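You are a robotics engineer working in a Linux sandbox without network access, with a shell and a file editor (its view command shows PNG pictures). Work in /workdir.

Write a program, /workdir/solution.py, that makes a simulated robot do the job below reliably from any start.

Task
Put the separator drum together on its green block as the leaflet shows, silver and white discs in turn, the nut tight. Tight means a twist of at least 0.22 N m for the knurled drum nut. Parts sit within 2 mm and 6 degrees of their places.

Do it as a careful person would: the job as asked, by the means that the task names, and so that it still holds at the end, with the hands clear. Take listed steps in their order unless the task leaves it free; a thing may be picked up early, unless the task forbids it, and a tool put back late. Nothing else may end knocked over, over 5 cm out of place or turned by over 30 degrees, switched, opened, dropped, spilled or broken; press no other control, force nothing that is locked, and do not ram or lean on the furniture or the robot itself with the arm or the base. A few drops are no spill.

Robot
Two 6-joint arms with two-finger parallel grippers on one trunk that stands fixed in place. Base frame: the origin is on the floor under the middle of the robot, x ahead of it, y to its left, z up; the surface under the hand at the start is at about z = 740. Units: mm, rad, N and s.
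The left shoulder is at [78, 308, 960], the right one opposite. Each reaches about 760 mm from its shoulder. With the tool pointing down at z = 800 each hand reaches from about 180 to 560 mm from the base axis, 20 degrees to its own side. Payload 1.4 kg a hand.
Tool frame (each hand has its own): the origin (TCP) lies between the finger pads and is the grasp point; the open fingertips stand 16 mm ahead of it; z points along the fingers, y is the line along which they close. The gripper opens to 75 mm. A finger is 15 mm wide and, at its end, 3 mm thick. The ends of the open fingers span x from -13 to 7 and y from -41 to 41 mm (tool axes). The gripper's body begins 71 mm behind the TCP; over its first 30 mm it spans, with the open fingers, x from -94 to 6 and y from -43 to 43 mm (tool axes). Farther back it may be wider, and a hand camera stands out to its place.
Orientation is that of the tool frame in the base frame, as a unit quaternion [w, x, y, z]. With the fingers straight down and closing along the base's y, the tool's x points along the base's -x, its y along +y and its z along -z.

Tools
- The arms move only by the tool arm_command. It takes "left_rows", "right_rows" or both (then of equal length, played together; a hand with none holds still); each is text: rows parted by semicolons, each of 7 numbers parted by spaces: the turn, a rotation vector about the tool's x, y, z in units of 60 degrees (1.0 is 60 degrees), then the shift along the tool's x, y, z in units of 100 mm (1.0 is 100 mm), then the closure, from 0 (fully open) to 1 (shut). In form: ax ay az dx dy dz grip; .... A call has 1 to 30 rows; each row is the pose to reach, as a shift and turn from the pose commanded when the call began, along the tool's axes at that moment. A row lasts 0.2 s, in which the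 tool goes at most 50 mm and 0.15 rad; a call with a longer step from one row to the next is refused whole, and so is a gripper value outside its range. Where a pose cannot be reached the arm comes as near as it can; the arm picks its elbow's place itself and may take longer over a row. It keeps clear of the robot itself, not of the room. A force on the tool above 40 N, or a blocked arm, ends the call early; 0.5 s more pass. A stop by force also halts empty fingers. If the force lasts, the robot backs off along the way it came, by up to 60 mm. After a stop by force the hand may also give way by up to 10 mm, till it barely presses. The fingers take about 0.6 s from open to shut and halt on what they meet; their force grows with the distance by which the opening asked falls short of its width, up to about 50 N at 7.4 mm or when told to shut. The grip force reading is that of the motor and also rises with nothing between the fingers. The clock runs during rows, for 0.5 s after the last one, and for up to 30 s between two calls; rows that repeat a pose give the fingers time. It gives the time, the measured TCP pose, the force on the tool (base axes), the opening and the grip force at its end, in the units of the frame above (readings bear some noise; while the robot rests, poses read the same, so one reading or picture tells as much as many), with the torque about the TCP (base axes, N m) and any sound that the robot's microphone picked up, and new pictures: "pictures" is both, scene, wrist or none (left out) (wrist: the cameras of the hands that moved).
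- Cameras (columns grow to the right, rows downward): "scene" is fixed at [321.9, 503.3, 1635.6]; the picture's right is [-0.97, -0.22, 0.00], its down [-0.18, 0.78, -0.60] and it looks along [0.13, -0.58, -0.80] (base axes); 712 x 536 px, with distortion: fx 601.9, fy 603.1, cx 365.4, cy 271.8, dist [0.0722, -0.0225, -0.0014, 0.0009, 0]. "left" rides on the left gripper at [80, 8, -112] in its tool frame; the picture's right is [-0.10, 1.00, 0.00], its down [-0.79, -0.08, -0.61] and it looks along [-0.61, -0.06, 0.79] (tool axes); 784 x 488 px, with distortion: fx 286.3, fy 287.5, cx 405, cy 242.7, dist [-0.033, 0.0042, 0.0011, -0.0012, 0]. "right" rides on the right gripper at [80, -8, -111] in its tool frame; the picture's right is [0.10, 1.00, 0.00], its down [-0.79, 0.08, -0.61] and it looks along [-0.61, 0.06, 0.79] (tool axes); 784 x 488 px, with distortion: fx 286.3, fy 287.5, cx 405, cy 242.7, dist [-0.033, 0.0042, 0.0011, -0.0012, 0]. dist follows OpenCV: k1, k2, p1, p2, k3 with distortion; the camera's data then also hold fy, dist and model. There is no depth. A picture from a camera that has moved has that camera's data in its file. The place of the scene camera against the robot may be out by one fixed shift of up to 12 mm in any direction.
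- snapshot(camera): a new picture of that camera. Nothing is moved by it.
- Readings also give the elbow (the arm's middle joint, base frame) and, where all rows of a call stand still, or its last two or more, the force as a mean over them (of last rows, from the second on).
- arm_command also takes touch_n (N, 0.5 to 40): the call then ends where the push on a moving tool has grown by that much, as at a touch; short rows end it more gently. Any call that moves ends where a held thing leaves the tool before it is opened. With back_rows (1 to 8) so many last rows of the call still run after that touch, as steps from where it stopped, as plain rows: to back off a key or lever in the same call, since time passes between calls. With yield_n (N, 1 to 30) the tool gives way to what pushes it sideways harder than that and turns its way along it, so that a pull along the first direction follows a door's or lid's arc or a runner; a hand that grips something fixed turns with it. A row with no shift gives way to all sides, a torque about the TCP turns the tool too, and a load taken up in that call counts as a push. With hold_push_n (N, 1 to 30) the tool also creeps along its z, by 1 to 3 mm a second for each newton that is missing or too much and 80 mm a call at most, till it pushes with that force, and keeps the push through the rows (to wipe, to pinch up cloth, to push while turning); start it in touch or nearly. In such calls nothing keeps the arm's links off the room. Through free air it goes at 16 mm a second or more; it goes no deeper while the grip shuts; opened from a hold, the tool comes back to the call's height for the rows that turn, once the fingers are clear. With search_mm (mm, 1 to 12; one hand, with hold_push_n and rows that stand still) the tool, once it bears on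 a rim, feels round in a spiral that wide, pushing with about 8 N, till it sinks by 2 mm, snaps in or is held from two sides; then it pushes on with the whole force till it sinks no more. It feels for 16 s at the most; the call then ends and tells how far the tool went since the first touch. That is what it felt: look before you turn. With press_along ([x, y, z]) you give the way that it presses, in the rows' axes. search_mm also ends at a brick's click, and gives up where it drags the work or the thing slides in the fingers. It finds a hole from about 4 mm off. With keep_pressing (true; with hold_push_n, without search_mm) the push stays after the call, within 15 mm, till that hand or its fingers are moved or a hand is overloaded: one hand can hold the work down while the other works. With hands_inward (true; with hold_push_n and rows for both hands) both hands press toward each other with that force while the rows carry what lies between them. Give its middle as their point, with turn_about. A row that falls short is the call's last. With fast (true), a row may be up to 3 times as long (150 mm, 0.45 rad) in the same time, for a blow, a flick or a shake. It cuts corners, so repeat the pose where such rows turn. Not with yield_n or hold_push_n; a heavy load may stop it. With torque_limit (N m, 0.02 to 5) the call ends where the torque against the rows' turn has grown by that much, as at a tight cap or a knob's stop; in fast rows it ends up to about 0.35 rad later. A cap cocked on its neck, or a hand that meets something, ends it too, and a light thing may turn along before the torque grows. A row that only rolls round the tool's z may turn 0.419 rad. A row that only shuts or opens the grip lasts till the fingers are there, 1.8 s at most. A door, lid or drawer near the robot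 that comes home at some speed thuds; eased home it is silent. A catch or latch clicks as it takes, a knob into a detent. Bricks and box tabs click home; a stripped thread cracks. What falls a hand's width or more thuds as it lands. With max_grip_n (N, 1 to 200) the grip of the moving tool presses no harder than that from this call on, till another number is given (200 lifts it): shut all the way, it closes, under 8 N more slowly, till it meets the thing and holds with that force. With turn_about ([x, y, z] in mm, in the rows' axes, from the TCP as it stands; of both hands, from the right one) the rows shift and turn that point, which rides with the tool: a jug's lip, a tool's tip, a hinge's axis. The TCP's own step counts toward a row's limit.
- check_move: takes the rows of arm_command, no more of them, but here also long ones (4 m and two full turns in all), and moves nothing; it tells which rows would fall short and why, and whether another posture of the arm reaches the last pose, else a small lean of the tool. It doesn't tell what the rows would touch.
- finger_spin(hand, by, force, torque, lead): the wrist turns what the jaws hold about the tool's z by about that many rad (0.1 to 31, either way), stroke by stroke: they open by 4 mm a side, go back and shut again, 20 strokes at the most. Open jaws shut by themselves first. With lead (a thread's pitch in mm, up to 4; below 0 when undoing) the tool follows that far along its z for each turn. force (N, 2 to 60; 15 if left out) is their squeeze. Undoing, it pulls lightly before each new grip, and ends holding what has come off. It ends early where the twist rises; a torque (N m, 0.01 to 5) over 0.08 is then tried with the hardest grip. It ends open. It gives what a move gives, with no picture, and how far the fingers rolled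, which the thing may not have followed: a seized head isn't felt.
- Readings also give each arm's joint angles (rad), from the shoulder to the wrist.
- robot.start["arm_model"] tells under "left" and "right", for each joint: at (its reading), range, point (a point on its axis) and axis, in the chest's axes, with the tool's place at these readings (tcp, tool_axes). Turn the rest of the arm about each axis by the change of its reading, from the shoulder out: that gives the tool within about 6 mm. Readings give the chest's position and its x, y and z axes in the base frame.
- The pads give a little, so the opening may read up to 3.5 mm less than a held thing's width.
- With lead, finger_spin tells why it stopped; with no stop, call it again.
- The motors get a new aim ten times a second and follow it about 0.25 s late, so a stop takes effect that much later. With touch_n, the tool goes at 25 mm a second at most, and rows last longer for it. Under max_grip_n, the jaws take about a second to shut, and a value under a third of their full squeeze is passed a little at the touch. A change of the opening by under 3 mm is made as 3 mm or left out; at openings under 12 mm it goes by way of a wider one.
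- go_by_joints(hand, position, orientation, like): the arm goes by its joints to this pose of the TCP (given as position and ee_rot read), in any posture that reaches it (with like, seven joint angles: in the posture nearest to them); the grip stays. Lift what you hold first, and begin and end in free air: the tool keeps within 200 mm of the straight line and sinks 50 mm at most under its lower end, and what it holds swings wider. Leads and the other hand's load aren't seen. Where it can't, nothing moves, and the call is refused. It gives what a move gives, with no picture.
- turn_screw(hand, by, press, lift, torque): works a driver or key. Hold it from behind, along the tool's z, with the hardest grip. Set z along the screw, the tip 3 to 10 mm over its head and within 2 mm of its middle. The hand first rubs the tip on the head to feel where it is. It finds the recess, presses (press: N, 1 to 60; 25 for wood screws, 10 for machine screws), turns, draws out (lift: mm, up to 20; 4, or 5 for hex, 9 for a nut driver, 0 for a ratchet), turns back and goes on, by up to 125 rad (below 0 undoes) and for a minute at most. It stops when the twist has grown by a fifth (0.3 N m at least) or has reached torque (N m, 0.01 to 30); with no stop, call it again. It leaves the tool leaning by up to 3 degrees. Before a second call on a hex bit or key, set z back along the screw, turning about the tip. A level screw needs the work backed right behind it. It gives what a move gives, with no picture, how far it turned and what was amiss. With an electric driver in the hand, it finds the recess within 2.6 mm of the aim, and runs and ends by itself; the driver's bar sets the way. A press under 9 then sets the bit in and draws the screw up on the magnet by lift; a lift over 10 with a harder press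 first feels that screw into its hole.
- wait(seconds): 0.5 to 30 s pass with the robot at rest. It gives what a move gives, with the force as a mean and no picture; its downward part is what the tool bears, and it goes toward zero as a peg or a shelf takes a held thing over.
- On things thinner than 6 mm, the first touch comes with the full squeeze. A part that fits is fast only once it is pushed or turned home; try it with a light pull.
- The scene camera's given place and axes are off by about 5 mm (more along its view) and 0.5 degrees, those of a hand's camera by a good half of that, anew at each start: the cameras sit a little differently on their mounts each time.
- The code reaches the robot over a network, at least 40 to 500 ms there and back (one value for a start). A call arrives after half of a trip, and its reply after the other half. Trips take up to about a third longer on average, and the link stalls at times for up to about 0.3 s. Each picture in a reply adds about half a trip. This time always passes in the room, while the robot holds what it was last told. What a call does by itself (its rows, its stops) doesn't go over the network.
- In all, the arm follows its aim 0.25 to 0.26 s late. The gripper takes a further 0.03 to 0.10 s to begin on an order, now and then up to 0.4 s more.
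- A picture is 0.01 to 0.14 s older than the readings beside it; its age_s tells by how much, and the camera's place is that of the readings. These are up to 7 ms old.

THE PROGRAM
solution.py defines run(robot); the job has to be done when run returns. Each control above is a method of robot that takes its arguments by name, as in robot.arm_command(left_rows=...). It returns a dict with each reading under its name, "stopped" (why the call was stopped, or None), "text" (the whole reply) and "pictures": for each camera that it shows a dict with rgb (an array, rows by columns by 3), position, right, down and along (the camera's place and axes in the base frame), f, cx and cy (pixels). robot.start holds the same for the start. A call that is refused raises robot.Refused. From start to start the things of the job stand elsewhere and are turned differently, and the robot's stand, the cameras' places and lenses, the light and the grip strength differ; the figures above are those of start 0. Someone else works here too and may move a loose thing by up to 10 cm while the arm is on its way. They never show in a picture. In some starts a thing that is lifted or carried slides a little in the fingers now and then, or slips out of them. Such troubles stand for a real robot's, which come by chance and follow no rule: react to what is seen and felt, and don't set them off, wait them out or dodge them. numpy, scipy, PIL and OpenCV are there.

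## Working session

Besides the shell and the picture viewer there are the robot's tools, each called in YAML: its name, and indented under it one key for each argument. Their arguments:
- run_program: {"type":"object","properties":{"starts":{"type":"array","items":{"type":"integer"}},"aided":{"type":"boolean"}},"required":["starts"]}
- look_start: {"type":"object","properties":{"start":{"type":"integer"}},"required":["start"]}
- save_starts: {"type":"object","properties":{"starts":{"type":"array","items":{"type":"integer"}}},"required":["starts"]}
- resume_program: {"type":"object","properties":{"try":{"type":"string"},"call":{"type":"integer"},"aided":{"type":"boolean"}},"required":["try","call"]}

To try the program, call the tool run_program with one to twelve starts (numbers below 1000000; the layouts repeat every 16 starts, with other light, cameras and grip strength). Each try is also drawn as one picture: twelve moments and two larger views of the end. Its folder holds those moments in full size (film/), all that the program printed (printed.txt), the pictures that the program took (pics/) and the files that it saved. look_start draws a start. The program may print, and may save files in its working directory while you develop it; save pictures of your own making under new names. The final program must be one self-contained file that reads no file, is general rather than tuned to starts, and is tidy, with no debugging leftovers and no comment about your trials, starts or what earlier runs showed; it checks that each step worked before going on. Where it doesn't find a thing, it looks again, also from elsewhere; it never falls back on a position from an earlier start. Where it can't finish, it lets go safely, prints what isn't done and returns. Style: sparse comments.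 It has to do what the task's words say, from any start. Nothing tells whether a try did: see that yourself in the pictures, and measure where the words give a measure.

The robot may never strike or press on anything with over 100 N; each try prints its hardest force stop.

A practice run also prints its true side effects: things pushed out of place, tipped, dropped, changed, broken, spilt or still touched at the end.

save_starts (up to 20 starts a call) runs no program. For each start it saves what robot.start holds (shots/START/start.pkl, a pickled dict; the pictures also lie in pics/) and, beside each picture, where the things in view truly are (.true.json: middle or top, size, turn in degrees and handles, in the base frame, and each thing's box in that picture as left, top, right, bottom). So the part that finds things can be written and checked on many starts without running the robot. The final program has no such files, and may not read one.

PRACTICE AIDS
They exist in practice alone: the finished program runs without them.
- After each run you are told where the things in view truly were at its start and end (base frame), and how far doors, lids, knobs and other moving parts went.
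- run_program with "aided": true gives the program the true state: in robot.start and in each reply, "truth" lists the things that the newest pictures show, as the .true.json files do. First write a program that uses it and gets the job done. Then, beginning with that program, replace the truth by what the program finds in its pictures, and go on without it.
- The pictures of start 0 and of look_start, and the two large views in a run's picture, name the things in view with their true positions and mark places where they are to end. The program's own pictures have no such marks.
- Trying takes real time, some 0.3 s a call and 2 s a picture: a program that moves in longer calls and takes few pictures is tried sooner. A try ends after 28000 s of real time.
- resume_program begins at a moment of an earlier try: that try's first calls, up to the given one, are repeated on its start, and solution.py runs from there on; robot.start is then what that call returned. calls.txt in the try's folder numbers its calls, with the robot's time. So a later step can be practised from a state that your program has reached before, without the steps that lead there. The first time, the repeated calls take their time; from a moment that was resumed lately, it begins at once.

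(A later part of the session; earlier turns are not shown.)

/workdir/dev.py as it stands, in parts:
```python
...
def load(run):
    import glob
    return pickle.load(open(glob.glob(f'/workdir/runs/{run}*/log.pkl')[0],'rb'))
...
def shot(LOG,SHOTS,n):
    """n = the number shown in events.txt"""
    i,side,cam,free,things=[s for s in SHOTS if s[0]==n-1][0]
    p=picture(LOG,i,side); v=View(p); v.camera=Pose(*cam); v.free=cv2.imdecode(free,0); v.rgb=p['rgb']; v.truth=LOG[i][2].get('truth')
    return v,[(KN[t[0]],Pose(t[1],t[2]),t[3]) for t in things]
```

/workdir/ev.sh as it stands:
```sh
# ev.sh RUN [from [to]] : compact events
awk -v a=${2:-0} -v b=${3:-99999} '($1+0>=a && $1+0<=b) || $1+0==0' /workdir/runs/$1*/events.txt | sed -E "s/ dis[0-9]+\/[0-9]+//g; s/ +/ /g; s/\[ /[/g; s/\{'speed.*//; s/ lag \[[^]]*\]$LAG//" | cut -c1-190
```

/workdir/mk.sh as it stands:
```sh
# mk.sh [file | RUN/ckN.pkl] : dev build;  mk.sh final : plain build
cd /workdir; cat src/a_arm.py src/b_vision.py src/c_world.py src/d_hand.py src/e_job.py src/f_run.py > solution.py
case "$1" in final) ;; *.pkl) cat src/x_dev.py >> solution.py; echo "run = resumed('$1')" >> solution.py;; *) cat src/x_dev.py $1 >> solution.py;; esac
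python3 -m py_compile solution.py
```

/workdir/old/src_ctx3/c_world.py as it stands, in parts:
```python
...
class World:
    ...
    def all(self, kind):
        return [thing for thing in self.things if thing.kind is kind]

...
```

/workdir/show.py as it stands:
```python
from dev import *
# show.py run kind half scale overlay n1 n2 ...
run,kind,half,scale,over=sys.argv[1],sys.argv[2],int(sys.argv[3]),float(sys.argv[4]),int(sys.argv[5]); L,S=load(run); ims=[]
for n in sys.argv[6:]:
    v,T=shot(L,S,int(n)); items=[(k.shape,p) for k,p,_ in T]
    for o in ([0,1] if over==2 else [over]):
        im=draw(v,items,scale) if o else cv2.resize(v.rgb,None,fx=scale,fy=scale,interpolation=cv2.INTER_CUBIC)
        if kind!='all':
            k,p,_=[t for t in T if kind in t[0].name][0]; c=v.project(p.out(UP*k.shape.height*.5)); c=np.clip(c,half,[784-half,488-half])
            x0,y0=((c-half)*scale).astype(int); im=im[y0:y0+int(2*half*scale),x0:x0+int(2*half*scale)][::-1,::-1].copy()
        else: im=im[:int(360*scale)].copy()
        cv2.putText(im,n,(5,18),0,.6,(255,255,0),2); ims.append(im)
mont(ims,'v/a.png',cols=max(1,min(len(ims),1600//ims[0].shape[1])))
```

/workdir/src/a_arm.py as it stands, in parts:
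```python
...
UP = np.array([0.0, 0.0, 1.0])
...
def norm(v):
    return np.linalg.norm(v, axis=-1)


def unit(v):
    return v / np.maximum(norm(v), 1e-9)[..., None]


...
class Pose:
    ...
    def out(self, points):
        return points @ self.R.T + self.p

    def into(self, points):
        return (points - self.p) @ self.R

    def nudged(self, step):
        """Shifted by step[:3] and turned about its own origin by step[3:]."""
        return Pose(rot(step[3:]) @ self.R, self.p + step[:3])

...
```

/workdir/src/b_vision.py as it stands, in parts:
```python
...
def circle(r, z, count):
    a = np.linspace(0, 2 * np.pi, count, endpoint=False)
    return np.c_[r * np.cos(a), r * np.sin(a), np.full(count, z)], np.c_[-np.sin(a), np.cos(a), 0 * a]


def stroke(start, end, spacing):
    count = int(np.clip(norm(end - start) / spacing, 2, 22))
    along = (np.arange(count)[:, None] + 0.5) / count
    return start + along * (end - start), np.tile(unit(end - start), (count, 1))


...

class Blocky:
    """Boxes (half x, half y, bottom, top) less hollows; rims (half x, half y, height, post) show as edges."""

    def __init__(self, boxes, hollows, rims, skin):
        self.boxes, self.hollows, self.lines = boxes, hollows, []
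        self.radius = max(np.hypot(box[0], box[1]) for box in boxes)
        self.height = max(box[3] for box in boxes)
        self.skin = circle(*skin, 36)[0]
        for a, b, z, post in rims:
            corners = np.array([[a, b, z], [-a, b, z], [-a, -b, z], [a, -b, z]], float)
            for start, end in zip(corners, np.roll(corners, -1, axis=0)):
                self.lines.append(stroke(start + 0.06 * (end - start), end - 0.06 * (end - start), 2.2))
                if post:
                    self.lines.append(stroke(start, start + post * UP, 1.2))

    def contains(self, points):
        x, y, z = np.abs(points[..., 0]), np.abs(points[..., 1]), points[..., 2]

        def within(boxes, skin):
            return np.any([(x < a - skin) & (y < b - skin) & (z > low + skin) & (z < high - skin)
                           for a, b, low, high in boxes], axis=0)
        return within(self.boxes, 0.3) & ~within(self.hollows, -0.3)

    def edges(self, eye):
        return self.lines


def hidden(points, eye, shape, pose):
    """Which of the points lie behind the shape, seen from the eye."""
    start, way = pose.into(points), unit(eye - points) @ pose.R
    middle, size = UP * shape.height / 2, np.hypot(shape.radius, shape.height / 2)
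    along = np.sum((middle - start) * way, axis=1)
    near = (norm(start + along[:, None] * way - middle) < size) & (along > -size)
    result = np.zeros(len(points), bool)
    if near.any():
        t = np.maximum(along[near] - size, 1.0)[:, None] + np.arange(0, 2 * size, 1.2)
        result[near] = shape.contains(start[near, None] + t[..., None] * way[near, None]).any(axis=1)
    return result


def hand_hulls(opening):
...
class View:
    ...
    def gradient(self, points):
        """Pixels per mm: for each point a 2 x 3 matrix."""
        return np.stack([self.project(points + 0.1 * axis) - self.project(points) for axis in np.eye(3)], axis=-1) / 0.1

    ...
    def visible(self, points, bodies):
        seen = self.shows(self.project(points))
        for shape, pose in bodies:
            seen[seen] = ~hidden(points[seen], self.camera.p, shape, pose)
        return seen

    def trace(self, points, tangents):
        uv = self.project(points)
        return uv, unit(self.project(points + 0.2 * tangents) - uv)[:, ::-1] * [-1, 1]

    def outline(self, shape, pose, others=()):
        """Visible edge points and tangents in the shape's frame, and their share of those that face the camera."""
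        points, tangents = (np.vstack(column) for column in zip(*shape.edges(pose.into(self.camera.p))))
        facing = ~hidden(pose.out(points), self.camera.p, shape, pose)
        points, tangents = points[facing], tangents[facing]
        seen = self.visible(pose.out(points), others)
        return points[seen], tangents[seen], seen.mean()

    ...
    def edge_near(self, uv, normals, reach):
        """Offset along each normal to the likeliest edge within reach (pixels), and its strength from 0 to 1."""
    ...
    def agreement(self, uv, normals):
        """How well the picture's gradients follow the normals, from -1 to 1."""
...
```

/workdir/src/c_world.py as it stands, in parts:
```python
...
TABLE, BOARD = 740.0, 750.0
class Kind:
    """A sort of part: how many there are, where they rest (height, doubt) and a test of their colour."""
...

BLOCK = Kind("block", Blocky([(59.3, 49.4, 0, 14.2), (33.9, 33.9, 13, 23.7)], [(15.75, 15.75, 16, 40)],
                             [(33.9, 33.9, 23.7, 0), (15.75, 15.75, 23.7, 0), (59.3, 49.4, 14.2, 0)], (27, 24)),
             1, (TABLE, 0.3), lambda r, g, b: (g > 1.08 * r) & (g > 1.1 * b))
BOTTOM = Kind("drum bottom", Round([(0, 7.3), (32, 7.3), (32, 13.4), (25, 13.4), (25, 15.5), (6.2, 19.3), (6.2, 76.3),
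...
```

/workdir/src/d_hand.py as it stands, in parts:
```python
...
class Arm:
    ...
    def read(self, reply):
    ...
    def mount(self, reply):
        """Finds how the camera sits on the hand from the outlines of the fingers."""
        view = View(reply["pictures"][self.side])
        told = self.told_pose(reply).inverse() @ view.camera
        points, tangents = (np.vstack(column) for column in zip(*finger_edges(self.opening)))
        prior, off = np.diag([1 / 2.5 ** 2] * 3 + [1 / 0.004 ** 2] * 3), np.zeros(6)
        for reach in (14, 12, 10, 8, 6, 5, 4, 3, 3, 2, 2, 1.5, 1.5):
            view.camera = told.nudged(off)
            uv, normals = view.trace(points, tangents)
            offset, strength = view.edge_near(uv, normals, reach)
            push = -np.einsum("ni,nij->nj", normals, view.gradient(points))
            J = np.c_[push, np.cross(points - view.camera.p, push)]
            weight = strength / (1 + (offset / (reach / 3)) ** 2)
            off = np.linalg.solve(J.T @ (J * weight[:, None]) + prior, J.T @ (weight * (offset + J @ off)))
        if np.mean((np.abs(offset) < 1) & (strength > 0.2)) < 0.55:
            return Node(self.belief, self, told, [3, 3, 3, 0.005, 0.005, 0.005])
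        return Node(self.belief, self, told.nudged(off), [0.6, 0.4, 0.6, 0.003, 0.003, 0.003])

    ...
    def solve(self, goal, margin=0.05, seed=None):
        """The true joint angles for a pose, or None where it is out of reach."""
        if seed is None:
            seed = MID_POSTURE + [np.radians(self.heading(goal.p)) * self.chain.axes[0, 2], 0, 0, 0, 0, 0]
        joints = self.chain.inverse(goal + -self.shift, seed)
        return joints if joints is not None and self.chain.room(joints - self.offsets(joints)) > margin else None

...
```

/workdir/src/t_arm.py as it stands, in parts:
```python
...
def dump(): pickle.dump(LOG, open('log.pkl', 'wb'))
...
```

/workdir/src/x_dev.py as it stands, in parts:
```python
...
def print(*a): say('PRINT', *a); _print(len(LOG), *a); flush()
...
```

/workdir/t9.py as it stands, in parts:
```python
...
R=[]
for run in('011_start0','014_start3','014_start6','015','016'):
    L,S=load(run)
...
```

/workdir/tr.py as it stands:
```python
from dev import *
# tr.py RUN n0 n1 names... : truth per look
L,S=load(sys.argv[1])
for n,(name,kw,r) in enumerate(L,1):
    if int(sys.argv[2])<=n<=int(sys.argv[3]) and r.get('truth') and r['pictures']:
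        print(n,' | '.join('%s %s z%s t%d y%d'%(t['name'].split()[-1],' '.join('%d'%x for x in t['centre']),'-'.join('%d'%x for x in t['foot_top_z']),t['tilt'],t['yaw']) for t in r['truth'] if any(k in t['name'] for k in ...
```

```bash
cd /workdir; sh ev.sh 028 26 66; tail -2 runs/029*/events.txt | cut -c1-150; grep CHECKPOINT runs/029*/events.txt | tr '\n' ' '
```

```text
 26 look l jump [-0.4 0.1 -0.2] blo47/0 cov39/0 bot40/2
 26 held drum bottom seen40 local [19.3 -0. 48.2] at [431.7 -61.3 823.8] tilt 0.3 open 12.0 true tilt 1 err [4.6 -3.4 0.3]
 26 foot 45 0.67 0.37 true 45
 27 move l t58 [307.5 389.1 945.3] d [-28.3 370. 100.1] err [-1.5 1.1 0.1 0.2 0.4 -0.2]
 28 move r t60 [427.5 -66.9 841.1] d [2.1 -1.1 -34.1] err [0.3 -0. 0.8 -0.1 -0.3 -0. ]
 29 look r jump [-1.6 1.1 -0.3] blo55/5 bot64/3
 29 held drum bottom seen64 local [19.3 0. 48.1] at [431.4 -59.9 790.4] tilt 0.7 open 12.0 true tilt 2 err [1.3 -0.8 0.9]
 30 move r t63 [430.2 -65.7 819.8] d [3.9 0.1 -21.9] err [-0.4 -0.2 -0.3 -0.1 -0.3 0.2]
 30 trim 0.15 -> 0.15 in 0
 31 look r jump [0. -0.5 0.2] blo54/6 bot67/1
 31 held drum bottom seen67 local [19.3 0.1 48.2] at [434.5 -60.7 768.2] tilt 0.6 open 12.0 true tilt 1 err [0.5 -1.4 1.7]
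 32 trim 0.92 -> 0.30 in 1
 33 look r jump [-0.1 -0.1 0.2] blo54/2 bot67/1
 33 held drum bottom seen67 local [19.4 0.1 48.1] at [434.9 -60.2 768.7] tilt 0.7 open 12.0 true tilt 1 err [0.7 -1.8 1.2]
 37 dip False 10.2 -> 5.0 [-2. -1.1 -5.2]
 38 shake [0.2 0.2 -0.2]
 38 PRINT the drum bottom does not go on; trying again
 39 move r t80 [426.7 -64.7 876.1] d [-2.1 1.8 61.4] err [-0.2 0.2 -2.4 0.1 0.2 0.1]
 40 look r jump [-0.4 0.9 1. ] blo63/2 bot51/0
 40 held drum bottom seen51 local [19.3 0.1 48.1] at [432.4 -59.7 823.5] tilt 0.3 open 12.0 true tilt 0 err [0.5 -0.7 1. ]
 41 move r t82 [426.6 -65. 876.1] d [0.6 -1.3 1.3] err [0.4 0.5 0. -0. 0.1 0. ]
 42 move l t88 [349.1 19.9 838.1] d [41.1 -372. -109.2] err [-1.5 0.4 -2.5 0.6 0.4 -0.2]
 43 look l jump [-0.3 -0.3 0.3] blo45/1 cov39/0 bot40/9
 43 held drum bottom seen40 local [19.2 0.2 48.6] at [433.9 -61.4 823. ] tilt 0.6 open 12.0 true tilt 1 err [1.7 -1.2 0.4]
 43 foot 2 0.67 0.36 true 1
 44 move r t91 [427.3 -67. 876.4] d [-0.3 -1.6 1.7] err [1.1 -0.3 0.3 -0.1 -0.3 0.1]
 45 look l jump [-0.6 0.1 -0.3] blo43/0 cov39/0 bot38/2
 45 held drum bottom seen38 local [19.3 0.2 48.5] at [434.5 -62.9 825.2] tilt 0.3 open 12.0 true tilt 1 err [3.7 -2. 0.6]
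 45 foot 2 0.74 0.45 true 1
 46 move r t94 [429. -67.9 876.4] d [0.2 0.6 -0.4] err [0.3 -0.2 0.4 0. -0.4 0. ]
 47 look l jump [-0.5 -0. -0.3] blo44/0 cov40/0 bot43/4
 47 held drum bottom seen43 local [19.5 0.1 48.4] at [434.6 -62.6 824.7] tilt 0.5 open 12.0 true tilt 1 err [3.8 -2.8 0.2]
 47 foot 0 0.72 0.57 true 1
 48 move l t100 [307.5 389.1 945.3] d [-38.9 369. 109.9] err [0.1 -0.6 -0.4 0.1 0.2 -0.3]
 49 move r t102 [428.2 -66.5 841.4] d [-2.3 2.5 -34.9] err [0.3 1.2 0.2 0.3 0. 0.1]
 50 look r jump [-1.5 1.2 -0.4] blo53/3 bot63/2
 50 held drum bottom seen63 local [19.5 0.1 48.2] at [431.4 -58.3 789.8] tilt 0.2 open 12.0 true tilt 1 err [0.8 -0.3 1.2]
 51 move r t105 [430.4 -65.5 820. ] d [3.4 -1.4 -21.3] err [0.5 -0. -0.2 0. -0.2 -0. ]
 53 trim 0.85 -> 0.33 in 2
 54 look r jump [-0.2 -0.1 0.3] blo53/2 bot67/2
 54 held drum bottom seen67 local [19.6 0.1 48.1] at [434.5 -60.6 768.4] tilt 0.2 open 12.0 true tilt 1 err [0.8 -1.4 0.8]
 60 trim 0.92 -> 0.40 in 6
 61 look r jump [0.2 -0.1 0.4] blo53/2 bot66/2
 61 held drum bottom seen66 local [19.7 0.1 48. ] at [435.3 -59.8 769.2] tilt 0.3 open 12.0 true tilt 1 err [0.4 -1.6 1.6]
 65 dip False 10.7 -> 5.3 [-2.1 -1.2 -5.4]
 66 shake [-0. -0. -0.2]
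 66 PRINT the drum bottom does not go on; trying again
505 EXCESS blo 0.31(0.13) con -0.43(0.19) hol 0.30(0.21) rin -0.26(0.14) nut 0.09(0.26) cov -0.23(0.15) bot 0.07(0.13) dis 0.26(0.20) dis 0.17(0.18) d
506 move r t1254 [ 307.5 -389.1  945.3] d [-198.9 -344.3   61.7] err [-0.9 -0.4 -0.6  0.3  0.2  0.2] lag [ -4 -18 -21  12  14  -6]
  1 CHECKPOINT call 0 real 0  49 CHECKPOINT call 48 real 147  92 CHECKPOINT call 91 real 260 118 CHECKPOINT call 117 real 339 145 CHECKPOINT call 144 real 432 171 CHECKPOINT call 170 real 512 197 CHECKPOINT call 196 real 591 221 CHECKPOINT call 220 real 665 246 CHECKPOINT call 245 real 750 271 CHECKPOINT call 270 real 831 295 CHECKPOINT call 294 real 921 320 CHECKPOINT call 319 real 1003 344 CHECKPOINT call 343 real 1162 366 CHECKPOINT call 365 real 1224 
```

View /workdir/runs/028_start1/film.png

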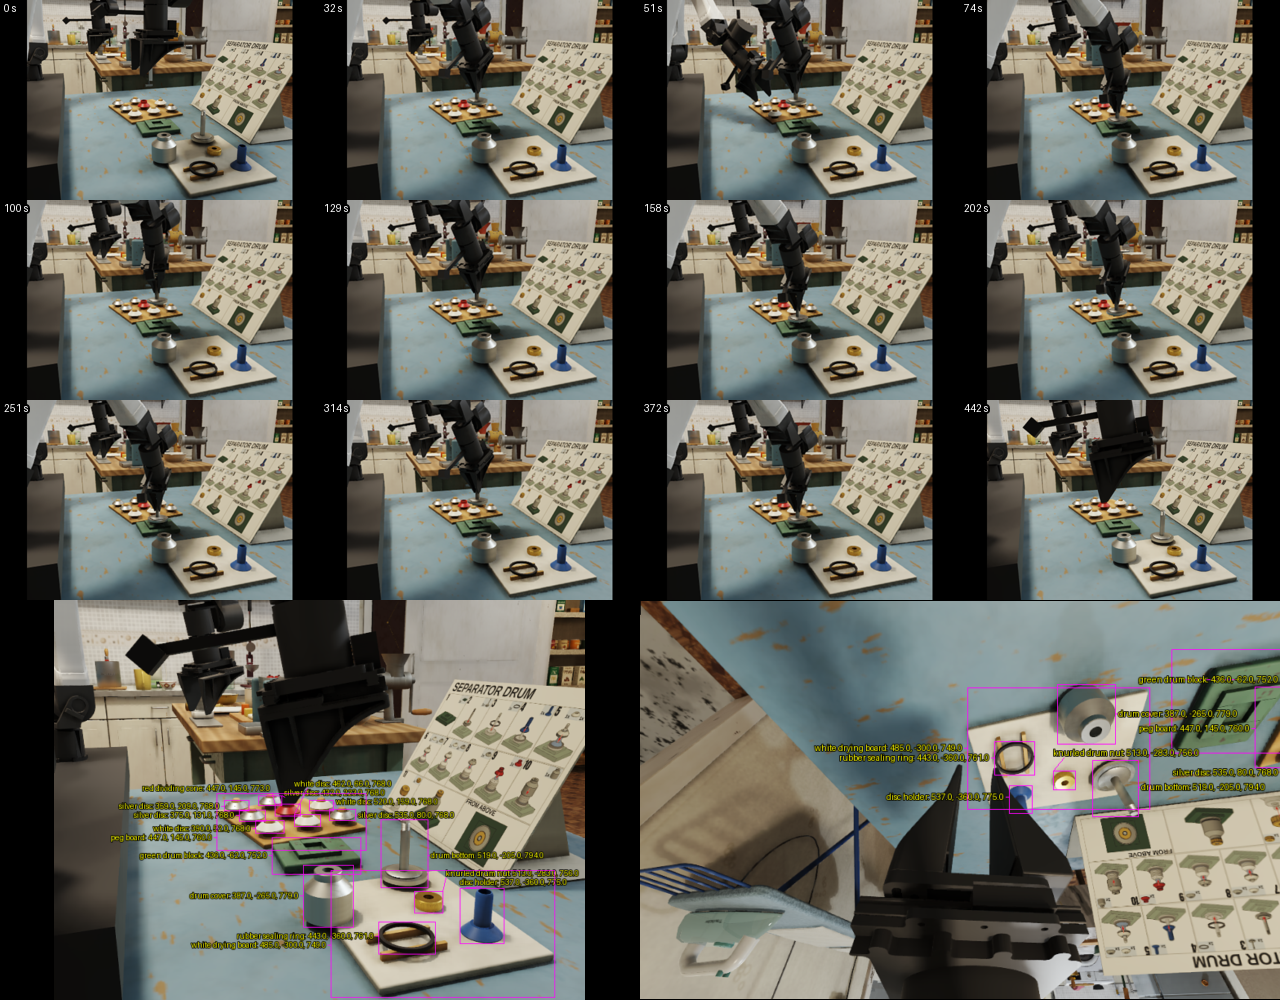

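```bash
cd /workdir; python3 tr.py 028 28 232 bottom block | cut -c1-110 | awk 'NR%3==0' | head -30; python3 show.py 028 block 130 3 2 33; sh ev.sh 028 0 18
```

```text
33 block 436 -62 752 z740-764 t0 y-2 | bottom 437 -59 812 z766-857 t1 y-1
45 block 436 -62 752 z740-764 t0 y-2 | bottom 434 -62 869 z824-914 t1 y-9
54 block 436 -62 752 z740-764 t0 y-2 | bottom 437 -60 812 z767-857 t1 y-3
71 block 436 -62 752 z740-764 t0 y-2 | bottom 436 -60 867 z823-912 t0 y-24
78 block 436 -62 752 z740-764 t0 y-2 | bottom 434 -60 833 z787-878 t1 y-3
97 block 436 -62 752 z740-764 t0 y-2 | bottom 435 -59 868 z824-913 t0 y-23
104 block 436 -62 752 z740-764 t0 y-2 | bottom 433 -60 868 z823-913 t1 y7
119 block 436 -62 752 z740-764 t0 y-2 | bottom 436 -61 867 z822-911 t0 y-23
126 block 436 -62 752 z740-764 t0 y-2 | bottom 434 -60 869 z824-914 t1 y7
142 block 436 -62 752 z740-764 t0 y-2 | bottom 435 -59 868 z823-912 t0 y-23
149 block 436 -62 752 z740-764 t0 y-2 | bottom 434 -59 868 z823-913 t1 y7
167 block 436 -62 752 z740-764 t0 y-2 | bottom 437 -60 868 z824-913 t0 y-23
174 block 436 -62 752 z740-764 t0 y-2 | bottom 433 -59 868 z823-913 t1 y8
186 block 436 -62 752 z740-764 t0 y-2 | bottom 438 -58 812 z768-857 t1 y-2
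203 block 436 -62 752 z740-764 t0 y-2 | bottom 439 -59 813 z768-858 t1 y-2
215 block 436 -62 752 z740-764 t0 y-2 | bottom 435 -61 868 z823-912 t1 y-8
225 block 436 -62 752 z740-764 t0 y-2 | bottom 438 -60 811 z766-856 t0 y-3
 1 STEP fit_bottom []
 1 CHECKPOINT call 0 real 0
 2 move r t3 [394.7 -270.2 919.6] d [45.8 -88. -40.9] err [0.5 1. -0.9 0. -0. 0.2]
 3 look r jump [-0.1 -0.1 -0.1] 
 3 found block [435.2 -61.3 740. ] tilt 0 0.55 (array([-0.8, 0.7, -0.1]), 0)
 3 found disc holder [523.6 -359.9 749.9] tilt 0 0.78 (array([-13.3, 0.1, -0.1]), 0)
 3 found sealing ring [432.7 -357.9 758.9] tilt 0 0.76 (array([-10.3, 2.1, -0.1]), 0)
 3 found drum nut [503.8 -284.3 750. ] tilt 0 0.68 (array([-9.2, -1.3, 0.5]), 0)
 3 found drum cover [381.2 -261.6 748.1] tilt 0 0.58 (array([-5.5, 3.3, -1.7]), 0)
 3 found drum bottom [516.2 -206.4 748.2] tilt 0 0.51 (array([-3.7, -1.4, -1.6]), 0)
 3 found disc [466.4 64.5 762. ] tilt 0 0.58 (array([4.4, -1.5, 0.1]), 0)
 3 found disc [394.2 53.8 762. ] tilt 0 0.55 (array([4.2, 1.8, 0.1]), 0)
 3 PLAN drum bottom [516.1 -206.6 748.2] right swing 0 pitch 30 [] drum bottom
 4 move r t9 [390. -267.1 919.2] d [0. 0. 0.] err [-0. -0.2 -0.2 0. -0. -0. ]
 5 grip r [55] 54.9 0.1 shift [0.4 0. 0.1]
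 6 move r t14 [508.8 -208.2 864.1] d [118.5 59.1 -54.9] err [-2.5 -0.4 -0.7 -0. 0.2 0.1]
 7 ASTRAY drum bottom [-1.6 2.1 2.7 0. 0.1 0. ]
 7 look r jump [0.5 -2.9 -0.5] blo58/10 hol57/5 nut64/1 bot52/3
 8 move r t18 [507.1 -206.1 814.4] d [0.4 5.4 -48.6] err [1.6 -0.4 1.9 -0.1 -0.1 0. ]
 9 look r jump [-0.7 -0.4 -0.6] blo52/2 hol61/0 nut65/1 bot55/1
 10 move r t20 [507.5 -205.9 801.7] d [-0.6 1. -14. ] err [0.2 -0.1 1.3 0.1 -0. -0.2]
 10 dip True 1.3 -> 1.3 [0. 0. 0.]
 11 grip r [0 200] 12.0 59.4 shift [-0.1 -0.2 -0.7]
 12 move r t24 [507.6 -206.2 832.2] d [0. 0. 30.] err [-0.1 0.1 -1.5 0. -0.1 -0. ]
 13 look r jump [-0. -0.5 0.2] blo55/1 hol62/0 nut66/0 bot62/0
 13 held drum bottom seen62 local [18.9 0.1 48.7] at [515.4 -204.9 779.3] tilt 0.2 open 12.0 true tilt 0 err [0.1 -0.3 -0.4]
 14 move r t32 [424.7 -64.9 876.6] d [-82.8 141.7 45.7] err [0.3 0.7 -0.4 -0. 0. 0.2]
 15 look r jump [0.3 0.3 0.2] blo64/2 bot52/0
 15 held drum bottom seen52 local [18.8 0.1 48.9] at [432. -59.3 824.6] tilt 0.0 open 12.0 true tilt 0 err [0.9 -0.8 0. ]
 16 move r t34 [424.4 -65. 876.6] d [-0.9 -1.2 0.2] err [-0.1 0.3 -0.5 -0.1 0. 0.2]
 17 move l t39 [347.5 20.6 838.2] d [61. -403.7 -120. ] err [-2.1 3.3 -2.3 0.8 0.1 -0.2]
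 18 look l jump [-7.3 -5.4 10.1] blo49/2 cov36/3
 18 held drum bottom UNSEEN local [18.8 0.1 48.9] at [432.7 -61.3 823.9] tilt 0.3 open 12.0 true tilt 1 err [1.8 0.1 1.4]
 18 foot 49 0.68 0.35 true 45
```

View /workdir/v/a.png

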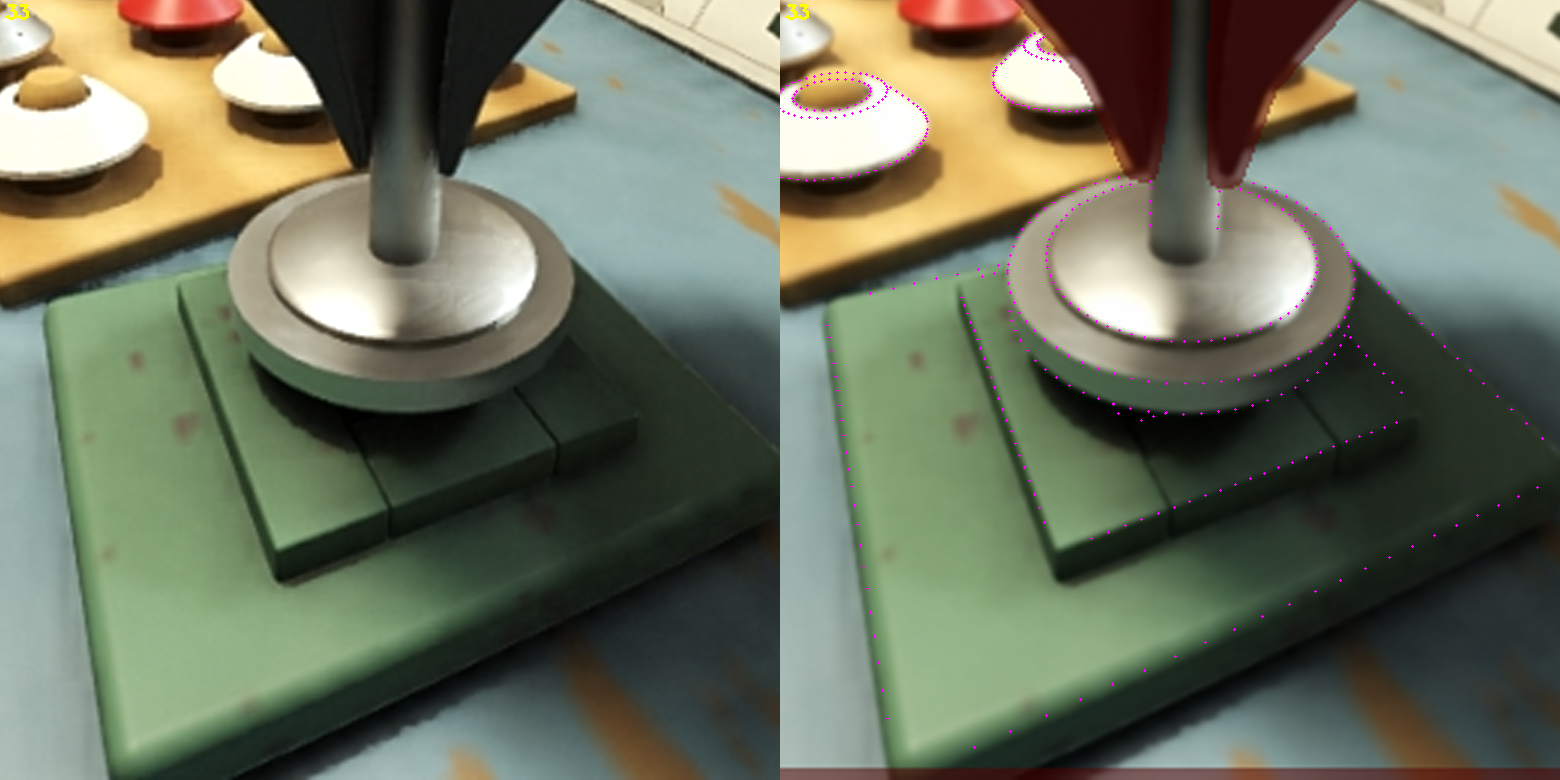

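```bash
cd /workdir; cat dev.py; python3 show.py 028 block 85 4.5 0 15 18; cp v/a.png v/b.png; grep -n "look r.*blo" runs/029*/events.txt | head -12 | cut -c1-80;  grep -n "look l.*blo" runs/029*/events.txt | head -12 | cut -c1-80
```

```text
import pickle,json,time,sys,os
exec(''.join(open('/workdir/src/'+f).read() for f in ('a_arm.py','b_vision.py','c_world.py','d_hand.py','e_job.py') if os.path.exists('/workdir/src/'+f)))
from mont import mont
np.set_printoptions(precision=2,suppress=True,linewidth=200)
NAMES={'green drum block':BLOCK,'drum bottom':BOTTOM,'rubber sealing ring':RING,'disc holder':HOLDER,'silver disc':DISC,'white disc':DISC,'red dividing cone':CONE,'drum cover':COVER,'knurled drum nut':NUT}
def draw(v,items,scale=1,col=(255,0,255)):
    im=np.clip(v.smooth,0,255).astype(np.uint8); im[v.free==0]=im[v.free==0]//2+np.array([40,0,0],np.uint8)
    im=cv2.resize(im,None,fx=scale,fy=scale,interpolation=cv2.INTER_CUBIC)
    for i,(sh,po) in enumerate(items):
        P,_,_=v.outline(sh,po,items[:i]+items[i+1:])
        for u in v.project(po.out(P)): cv2.circle(im,tuple(np.round((u+.5)*scale-.5).astype(int)),1 if scale>2 else 0,col,-1)
    return im
def err(thing,truth):
    c=thing.pose.out(UP*thing.shape.height/2); ts=[t for t in truth if NAMES.get(t['name']) is thing.kind]
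    if not ts: return None,None
    t=min(ts,key=lambda t:norm(c-t['centre'])); return c-t['centre'],t
class Fake:
    def __init__(s,start): s.start=start
KN={k.name:k for k in KINDS}
def load(run):
    import glob
    return pickle.load(open(glob.glob(f'/workdir/runs/{run}*/log.pkl')[0],'rb'))
def picture(LOG,i,side): 
    p=dict(LOG[i][2]['pictures'][side]); p['rgb']=cv2.imdecode(p['rgb'],1); return p
def shot(LOG,SHOTS,n):
    """n = the number shown in events.txt"""
    i,side,cam,free,things=[s for s in SHOTS if s[0]==n-1][0]
    p=picture(LOG,i,side); v=View(p); v.camera=Pose(*cam); v.free=cv2.imdecode(free,0); v.rgb=p['rgb']; v.truth=LOG[i][2].get('truth')
    return v,[(KN[t[0]],Pose(t[1],t[2]),t[3]) for t in things]
21:  7 look r jump [2.3 0.3 0.2] blo57/2 hol73/0 rin62/1 nut61/0 cov48/1
25: 11 look r jump [ 5.7 -3.5 -1.8] blo51/2 con52/6 hol76/0 rin76/3 nut63/0 cov4
42: 23 look r jump [-0.4 -0.1  0.7] blo53/0 con43/5 bot46/0
61: 33 look r jump [-0.5 -0.6 -1.6] blo47/0 con45/2 bot51/21
65: 41 look r jump [-0.2  0.2  0.3] blo47/1 con50/0 bot52/3
71: 49 look r jump [ 0.4 -0.5 -0.1] blo49/0 con55/2 bot53/1
89: 66 look r jump [ 0.7 -0.7  0.3] blo57/1 con57/1 rin76/0 bot56/2
92: 68 look r jump [ 0.1  0.3 -0.1] blo54/1 con48/1 rin76/0 cov45/5 bot52/1
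96: 70 look r jump [-0.2 -0.2 -0.2] blo55/0 con51/1 rin77/0 cov38/1 bot49/0
104: 77 look r jump [-0.6 -0.4  0.6] blo51/6 con46/2 rin57/2 cov46/2 bot55/7
108: 79 look r jump [ 0.3  0.1 -0. ] blo56/1 rin74/0 bot57/3
111: 81 look r jump [ 0.6 -0.5 -0. ] blo47/0 rin64/1
23:  9 look l jump [-0.6 -0.3  1.3] blo55/2 con51/3 rin46/1 cov49/2
47: 26 look l jump [-1.3  3.7 -2.8] blo57/6 rin60/4 cov52/6 bot49/1
51: 28 look l jump [-0.4 -0.  -0.5] blo54/4 rin61/1 bot44/1
55: 30 look l jump [-0.3  0.  -0.5] blo54/2 rin56/0 bot47/3
173:132 look l jump [-1.   0.6 -5. ] blo58/1 hol48/3 rin63/7 cov50/1 bot57/2
178:136 look l jump [ 0.   0.9 -0.2] blo56/3 hol51/1 rin63/2 cov54/1 bot49/5
182:138 look l jump [-0.   0.5 -0.4] blo55/1 hol53/1 rin61/1 cov54/0 bot49/4
189:145 look l jump [0.9 1.4 0.5] blo58/1 hol52/6 rin63/2 cov50/0 bot50/3 dis49/
197:149 look l jump [1.5 0.6 1.5] blo69/6 con55/2 cov41/1 dis59/0
199:151 look l jump [-1.2  0.1 -1.2] blo65/4 con57/1 cov48/1 dis52/0
204:155 look l jump [0.6 0.1 0.9] blo71/7 con54/1 hol52/1 rin63/0 cov45/0
207:157 look l jump [-0.6 -0.2 -0.8] blo56/0 hol49/1 rin64/0 cov50/0 bot49/1
```

View /workdir/v/b.png

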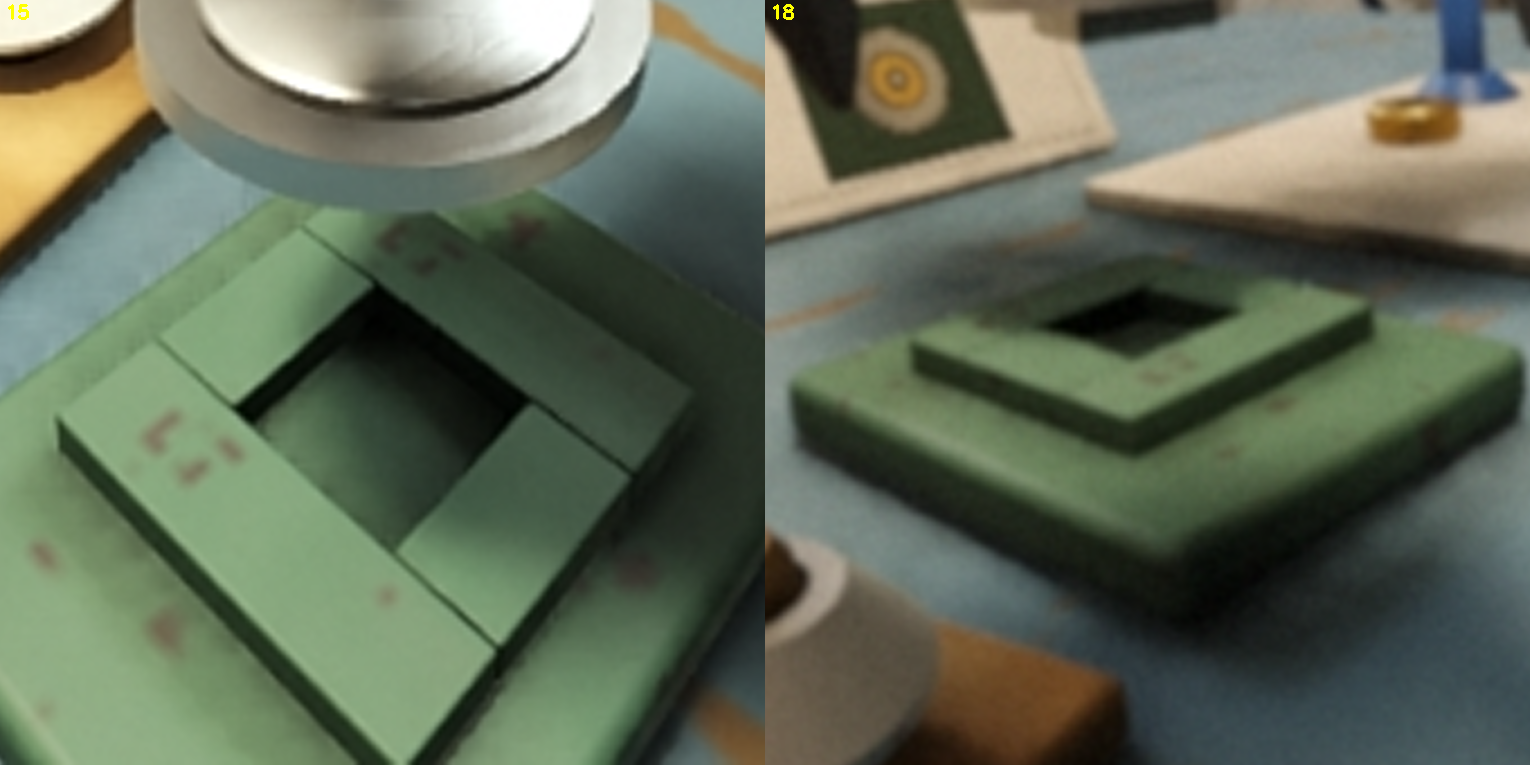

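```bash
cd /workdir; python3 - <<'E'
import json
for t in json.load(open('shots/0/pics/000_scene.true.json')):
    print(t)
    break
import glob
d=json.load(open('shots/0/pics/000_scene.true.json'))
d=d if isinstance(d,list) else d.get('things',d)
print([ (t['name'],t.get('size')) for t in d][:16])
E
cat > blk.py <<'E'
from dev import *
from itertools import product
def lines(P,eye):
    c,zt,zf,s,a,b,rho,zb,sm=P; L=[]
    def rim(h,z,tag):
        cs=np.array([[h,h,z],[-h,h,z],[-h,-h,z],[h,-h,z]],float)
        for p,q in zip(cs,np.roll(cs,-1,0)): L.append((*stroke(p+.06*(q-p),q-.06*(q-p),2.2),tag))
    rim(c,zt,'top'); rim(c,zf,'foot'); rim(s,zt,'sock'); rim(s,zf,'floor')
    half=np.array([a,b,(zf-zb)/2]); mid=UP*(zf+zb)/2; inner=half-rho
    for ax in range(3):
        for sg in product((-1,1),repeat=2):
            al=np.eye(3)[ax]; co=np.insert(sg,ax,0)*inner; n=unit(np.cross(al,eye-mid-co)); n*=np.sign(n@co)
            if (n*co>=0).all():
                p=mid+co+rho*n; t=np.linspace(-1,1,22 if ax<2 else 4)[:,None]*.95
                L.append((p+t*al*inner[ax],np.tile(al,(len(t),1)),'post' if ax==2 else 'far' if co[2]>0 else 'near'))
    return L
SOLID=Blocky([(58.5,48.5,1.5,14.5),(55,45,0,16),(33.9,33.9,13,23.7)],[(15.75,15.75,16,40)],[],(27,24))
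def pts(P,eye):
    L=lines(P,eye); return np.vstack([l[0] for l in L]),np.vstack([l[1] for l in L]),np.concatenate([[l[2]]*len(l[0]) for l in L])
if __name__=='__main__':
    S=[]
    for run in ('024','028','029','014_start3','014_start6'):
        L,SH=load(run); k=0
        for sh in SH:
            v,T=shot(L,SH,sh[0]+1); b=[t for t in T if t[0] is BLOCK and t[2]]
            if not b: continue
            po=b[0][1]; oth=[(t[0].shape,t[1]) for t in T if t[0] is not BLOCK]
            if norm(po.p-v.camera.p)<260 and v.outline(BLOCK.shape,po,oth)[2]>.5 and (k<14 or sh[0]%5==0): S.append([run,sh[0]+1,v,po,oth]); k+=1
    print(len(S))
    P=np.array([34,24,16,15.75,60,50,4,0,0.]); free=[2,3,4,5,6,7]
    for it,reach in enumerate((3,2.5,2,2,1.5,1.5,1.5,1.5)):
        A=np.eye(len(free))*.01; g=np.zeros(len(free)); R={}
        for e in S:
            run,n,v,po,oth=e; eye=po.into(v.camera.p); p,t,tag=pts(P,eye)
            ok=v.visible(po.out(p),[(SOLID,po),*oth]); w=po.out(p[ok]); uv,nr=v.trace(w,t[ok]@po.R.T); off,st=v.edge_near(uv,nr,reach)
            st=st*np.clip(.3+1.4*v.agreement(uv+off[:,None]*nr,nr),0,1); push=np.einsum('ni,nij->nj',nr,v.gradient(w))
            J=np.c_[push,np.cross(w-po.p,push)]; K=[]
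            for i in free:
                Q=P.copy(); Q[i]+=.01; q=pts(Q,eye)[0]; K.append(np.sum(push*(((q-p)[ok]/.01)@po.R.T),1) if len(q)==len(p) else np.zeros(ok.sum()))
            K=np.array(K).T; W=st/(1+(off/(reach/3))**2); H=J.T@(J*W[:,None])+np.diag([.01]*3+[3e3]*3); B=J.T@(K*W[:,None]); h=J.T@(W*off)
            A+=K.T@(K*W[:,None])-B.T@np.linalg.solve(H,B); g+=K.T@(W*off)-B.T@np.linalg.solve(H,h); e[3]=po.nudged(np.linalg.solve(H,h))
            for k in set(tag[ok]): m=tag[ok]==k; R.setdefault(k,[]).append((np.mean(st[m]),np.mean(st[m]*np.exp(-(off[m]/.9)**2))))
        if it>1: P[free]+=np.linalg.solve(A,g)
        print(P,{str(k):np.mean(r,0).round(2).tolist() for k,r in R.items()} if it==7 else '')
    pickle.dump([(e[0],e[1],e[3].R,e[3].p) for e in S],open('blk.pkl','wb'))
E
python3 blk.py
```

```text
time_s
[('green drum block', [120.0, 100.0, 24.0]), ('drum bottom', [64.0, 64.0, 89.0]), ('rubber sealing ring', [59.0, 59.0, 4.0]), ('disc holder', [46.0, 44.0, 50.0]), ('silver disc', [48.0, 47.0, 12.0]), ('white disc', [48.0, 47.0, 12.0]), ('silver disc', [48.0, 47.0, 12.0]), ('white disc', [48.0, 47.0, 12.0]), ('silver disc', [48.0, 47.0, 12.0]), ('white disc', [48.0, 47.0, 12.0]), ('silver disc', [48.0, 47.0, 12.0]), ('red dividing cone', [48.0, 47.0, 22.0]), ('drum cover', [59.0, 59.0, 58.0]), ('knurled drum nut', [35.0, 35.0, 13.0]), ('white drying board', [200.0, 240.0, 19.0]), ('noodle machine crank', None)]
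66
[34.   24.   16.   15.75 60.   50.    4.    0.    0.  ] 
[34.   24.   16.   15.75 60.   50.    4.    0.    0.  ] 
[34.   24.   16.84 15.78 60.15 50.13  5.07  0.02  0.  ] 
[34.   24.   17.08 15.77 60.19 50.12  5.34  0.16  0.  ] 
[34.   24.   17.14 15.77 60.2  50.12  5.42  0.3   0.  ] 
[34.   24.   17.16 15.77 60.21 50.13  5.43  0.4   0.  ] 
[34.   24.   17.16 15.77 60.24 50.14  5.44  0.48  0.  ] 
[34.   24.   17.16 15.77 60.26 50.15  5.43  0.55  0.  ] {'far': [0.6, 0.51], 'top': [0.67, 0.59], 'sock': [0.62, 0.51], 'foot': [0.74, 0.64], 'floor': [0.44, 0.38], 'post': [0.77, 0.51], 'near': [0.75, 0.6]}
```

```bash
cd /workdir; ls -l --time-style=full-iso runs/029*/ | awk '{print $7,$9}' | sed 's/\.[0-9]* / /' | tr '\n' ' '; ls -l --time-style=full-iso runs/029*/pics | awk '{print $7,$9}' | sed 's/\.[0-9]* / /' | sed -n '2p;100p;$p'; ls runs/029*/pics | wc -l; grep CHECKPOINT runs/024*/events.txt | tail -2; python3 - <<'E'
p='/workdir/src/b_vision.py'; s=open(p).read()
old=s[s.index("class Blocky:"):s.index("def hidden(")]
new='''class Blocky:
    """Boxes (half x, half y, bottom, top) less hollows; rims (half x, half y, height, post) show as edges.

    A slab (half x, half y, half height, rounding) shows only against the background.
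    """

    def __init__(self, boxes, hollows, rims, skin, slab=None):
        self.boxes, self.hollows, self.slab, self.lines = boxes, hollows, slab, []
        self.radius = max(np.hypot(box[0], box[1]) for box in boxes)
        self.height = max(box[3] for box in boxes)
        self.skin = circle(*skin, 36)[0]
        for a, b, z, post in rims:
            corners = np.array([[a, b, z], [-a, b, z], [-a, -b, z], [a, -b, z]], float)
            for start, end in zip(corners, np.roll(corners, -1, axis=0)):
                self.lines.append(stroke(start + 0.06 * (end - start), end - 0.06 * (end - start), 2.2))
                if post:
                    self.lines.append(stroke(start, start + post * UP, 1.2))

    def contains(self, points):
        x, y, z = np.abs(points[..., 0]), np.abs(points[..., 1]), points[..., 2]

        def within(boxes, skin):
            return np.any([(x < a - skin) & (y < b - skin) & (z > low + skin) & (z < high - skin)
                           for a, b, low, high in boxes], axis=0)
        return within(self.boxes, 0.3) & ~within(self.hollows, -0.3)

    def edges(self, eye):
        lines = list(self.lines)
        if self.slab:
            *half, rounding = self.slab
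            middle, inner = UP * half[2], np.array(half) - rounding
            for signs in ((1, 0, 1), (1, 0, -1), (-1, 0, 1), (-1, 0, -1), (0, 1, 1), (0, 1, -1), (0, -1, 1), (0, -1, -1)):
                corner, along = inner * signs, inner * np.equal(signs, 0)
                normal = unit(np.cross(along, eye - middle - corner))
                normal *= np.sign(normal @ corner)
                if (normal * corner).min() >= 0:
                    lines.append(stroke(*(middle + corner + rounding * normal + end * along for end in (-1, 1)), 2.2))
        return lines


'''
s=s.replace(old,new); open(p,'w').write(s)
p='/workdir/src/c_world.py'; s=open(p).read()
old=s[s.index('BLOCK = Kind('):s.index("             1, (TABLE, 0.3)")]
new='''BLOCK = Kind("block", Blocky([(58.6, 48.6, 1.5, 15.2), (34, 34, 13, 23.6)], [(15.8, 15.8, 16, 40)],
                             [(34, 34, 23.6, 0), (34, 34, 16.7, 0), (15.8, 15.8, 23.6, 0), (15.8, 15.8, 16.7, 0)],
                             (27, 24), (60.2, 50.1, 8.4, 5.4)),
'''
s=s.replace(old,new); open(p,'w').write(s)
E
sh mk.sh; cat > rp2.py <<'E'
# rp2.py RUN n : replay logged replies through the current dev build -> /tmp/rp/events.txt
import sys,pickle,glob,cv2,os
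L,_=pickle.load(open(glob.glob(f'/workdir/runs/{sys.argv[1]}*/log.pkl')[0],'rb')); N=int(sys.argv[2]) if len(sys.argv)>2 else len(L)
def dec(r): return dict(r,pictures={k:dict(p,rgb=cv2.imdecode(p['rgb'],1)) for k,p in r['pictures'].items()})
class R:
    class Refused(Exception): pass
    def __init__(s): s.start=dec(L[0][2]); s.i=0
    def __getattr__(s,name):
        def f(**kw):
            s.i+=1
            if s.i>=N: raise KeyboardInterrupt
            if 'pictures' in kw:
                while 'pictures' not in L[s.i][1]: s.i+=1
            elif 'pictures' in L[s.i][1]: s.i-=1
            return dec(L[s.i][2])
        return f
sys.path.insert(0,'/workdir'); d='/workdir/runs/rp'+sys.argv[1][:3]; os.makedirs(d,exist_ok=True); os.chdir(d); import solution
try: solution.run(R())
except KeyboardInterrupt: pass
E
python3 rp2.py 028 66; sh ev.sh rp028 | grep -E "look|held|found block"
```

```text
  00:00:00 calls.txt 14:45:39 ck0.pkl 14:51:18 ck117.pkl 14:52:50 ck144.pkl 14:54:10 ck170.pkl 14:55:30 ck196.pkl 14:56:44 ck220.pkl 14:58:09 ck245.pkl 14:59:29 ck270.pkl 15:01:00 ck294.pkl 15:02:22 ck319.pkl 15:05:01 ck343.pkl 15:06:03 ck365.pkl 14:48:05 ck48.pkl 14:49:59 ck91.pkl 15:44:59 events.txt 15:45:32 film 00:00:00 film.png 15:44:59 log.pkl 15:44:53 pics 15:44:54 printed.txt 14:45:37 solution.py 00:00:00 000_left.json
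00:00:00 206_left.json
00:00:00 562_right.png
236
334 CHECKPOINT call 333 real 1065
357 CHECKPOINT call 356 real 1120
36 the drum bottom does not go on; trying again
e 1334, in fit_bottom
    self.read_foot(arm, heading)
    ~~~~~~~~~~~~~~^^^^^^^^^^^^^^
  File "/workdir/solution.py", line 1304, in read_foot
    scores += foot_scores(self.look(watcher), bottom)
                          ~~~~~~~~~^^^^^^^^^
  File "/workdir/solution.py", line 1549, in look
    before = arm.pose; v = _look(self, arm, *a, **k); truth = TR(); W = self.world
                           ~~~~~^^^^^^^^^^^^^^^^^^^^
  File "/workdir/solution.py", line 1011, in look
    view = arm.view(arm.reply["pictures"][arm.side])
                    ~~~~~~~~~~~~~~~~~~~~~^^^^^^^^^^
KeyError: 'left'

 3 look r jump [-0.1 -0.1 -0.1] 
 3 found block [438. -61.5 740. ] tilt 0 0.64 (array([2. , 0.5, -0.2]), 0)
 7 look r jump [0.6 -3.1 -3. ] blo60/5 hol57/11 nut64/1 bot52/4
 9 look r jump [-0.8 -0.7 0. ] blo51/5 hol61/2 nut64/1 bot55/1
 13 look r jump [0.1 -0.5 0.2] blo55/0 hol62/0 nut66/0 bot63/0
 13 held drum bottom seen63 local [18.7 0.1 49.6] at [521.6 -206.8 779. ] tilt 0.2 open 12.0 true tilt 0 err [0.1 -0.9 -0.7]
 15 look r jump [-0.1 0.7 -0.1] blo64/0 bot51/0
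 15 held drum bottom seen51 local [18.7 0.1 49.7] at [437.9 -60.6 824.5] tilt 0.1 open 12.0 true tilt 0 err [1. -0.3 -0.1]
 18 look l jump [-2.9 -6.6 9.4] blo46/1 cov36/1
 18 held drum bottom UNSEEN local [18.7 0.1 49.7] at [438. -62.7 823.9] tilt 0.3 open 12.0 true tilt 1 err [2.1 0.4 1.4]
 20 look l jump [-0.7 0.3 -0.2] blo44/1 cov37/0 bot37/7
 20 held drum bottom seen37 local [18.9 0.2 49.2] at [435.3 -63.7 823.3] tilt 0.7 open 12.0 true tilt 0 err [0.9 -1.8 -0.2]
 22 look l jump [-0.8 0.1 -0.1] blo42/0 cov42/0 bot37/3
 22 held drum bottom seen37 local [19.1 0.1 49. ] at [437.7 -63.6 825.8] tilt 0.4 open 12.0 true tilt 1 err [2.8 -2. 0.2]
 24 look l jump [-0.6 0.2 -0.2] blo42/0 cov41/0 bot38/3
 24 held drum bottom seen38 local [19.2 0.1 49. ] at [437.5 -63.9 823.3] tilt 0.2 open 12.0 true tilt 1 err [3. -3. -0.3]
 26 look l jump [-0.4 0.1 -0.2] blo44/0 cov39/0 bot40/2
 26 held drum bottom seen40 local [19.2 0. 48.8] at [436.8 -63.4 823.7] tilt 0.2 open 12.0 true tilt 1 err [4.3 -3.8 0.2]
 29 look r jump [-1.6 1.3 -0.2] blo58/3 bot64/2
 29 held drum bottom seen64 local [19.2 0.1 48.7] at [436.8 -61.6 790.4] tilt 0.8 open 12.0 true tilt 2 err [1.4 -0.8 0.7]
 31 look r jump [0.1 -0.2 -0.1] blo64/2 bot67/1
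 31 held drum bottom seen67 local [19.3 0.1 48.7] at [440.1 -62.1 767.9] tilt 0.6 open 12.0 true tilt 1 err [0.7 -1.2 1.3]
 38 look r jump [-0. 0. 0.] blo64/0 bot67/0
 38 held drum bottom seen67 local [19.5 0.1 48.5] at [440.5 -61.6 768.3] tilt 0.8 open 12.0 true tilt 1 err [0.9 -1.6 0.7]
 scores += foot_scores(self.look(watcher), bottom)
 File "/workdir/solution.py", line 1549, in look
 before = arm.pose; v = _look(self, arm, *a, **k); truth = TR(); W = self.world
 File "/workdir/solution.py", line 1011, in look
```

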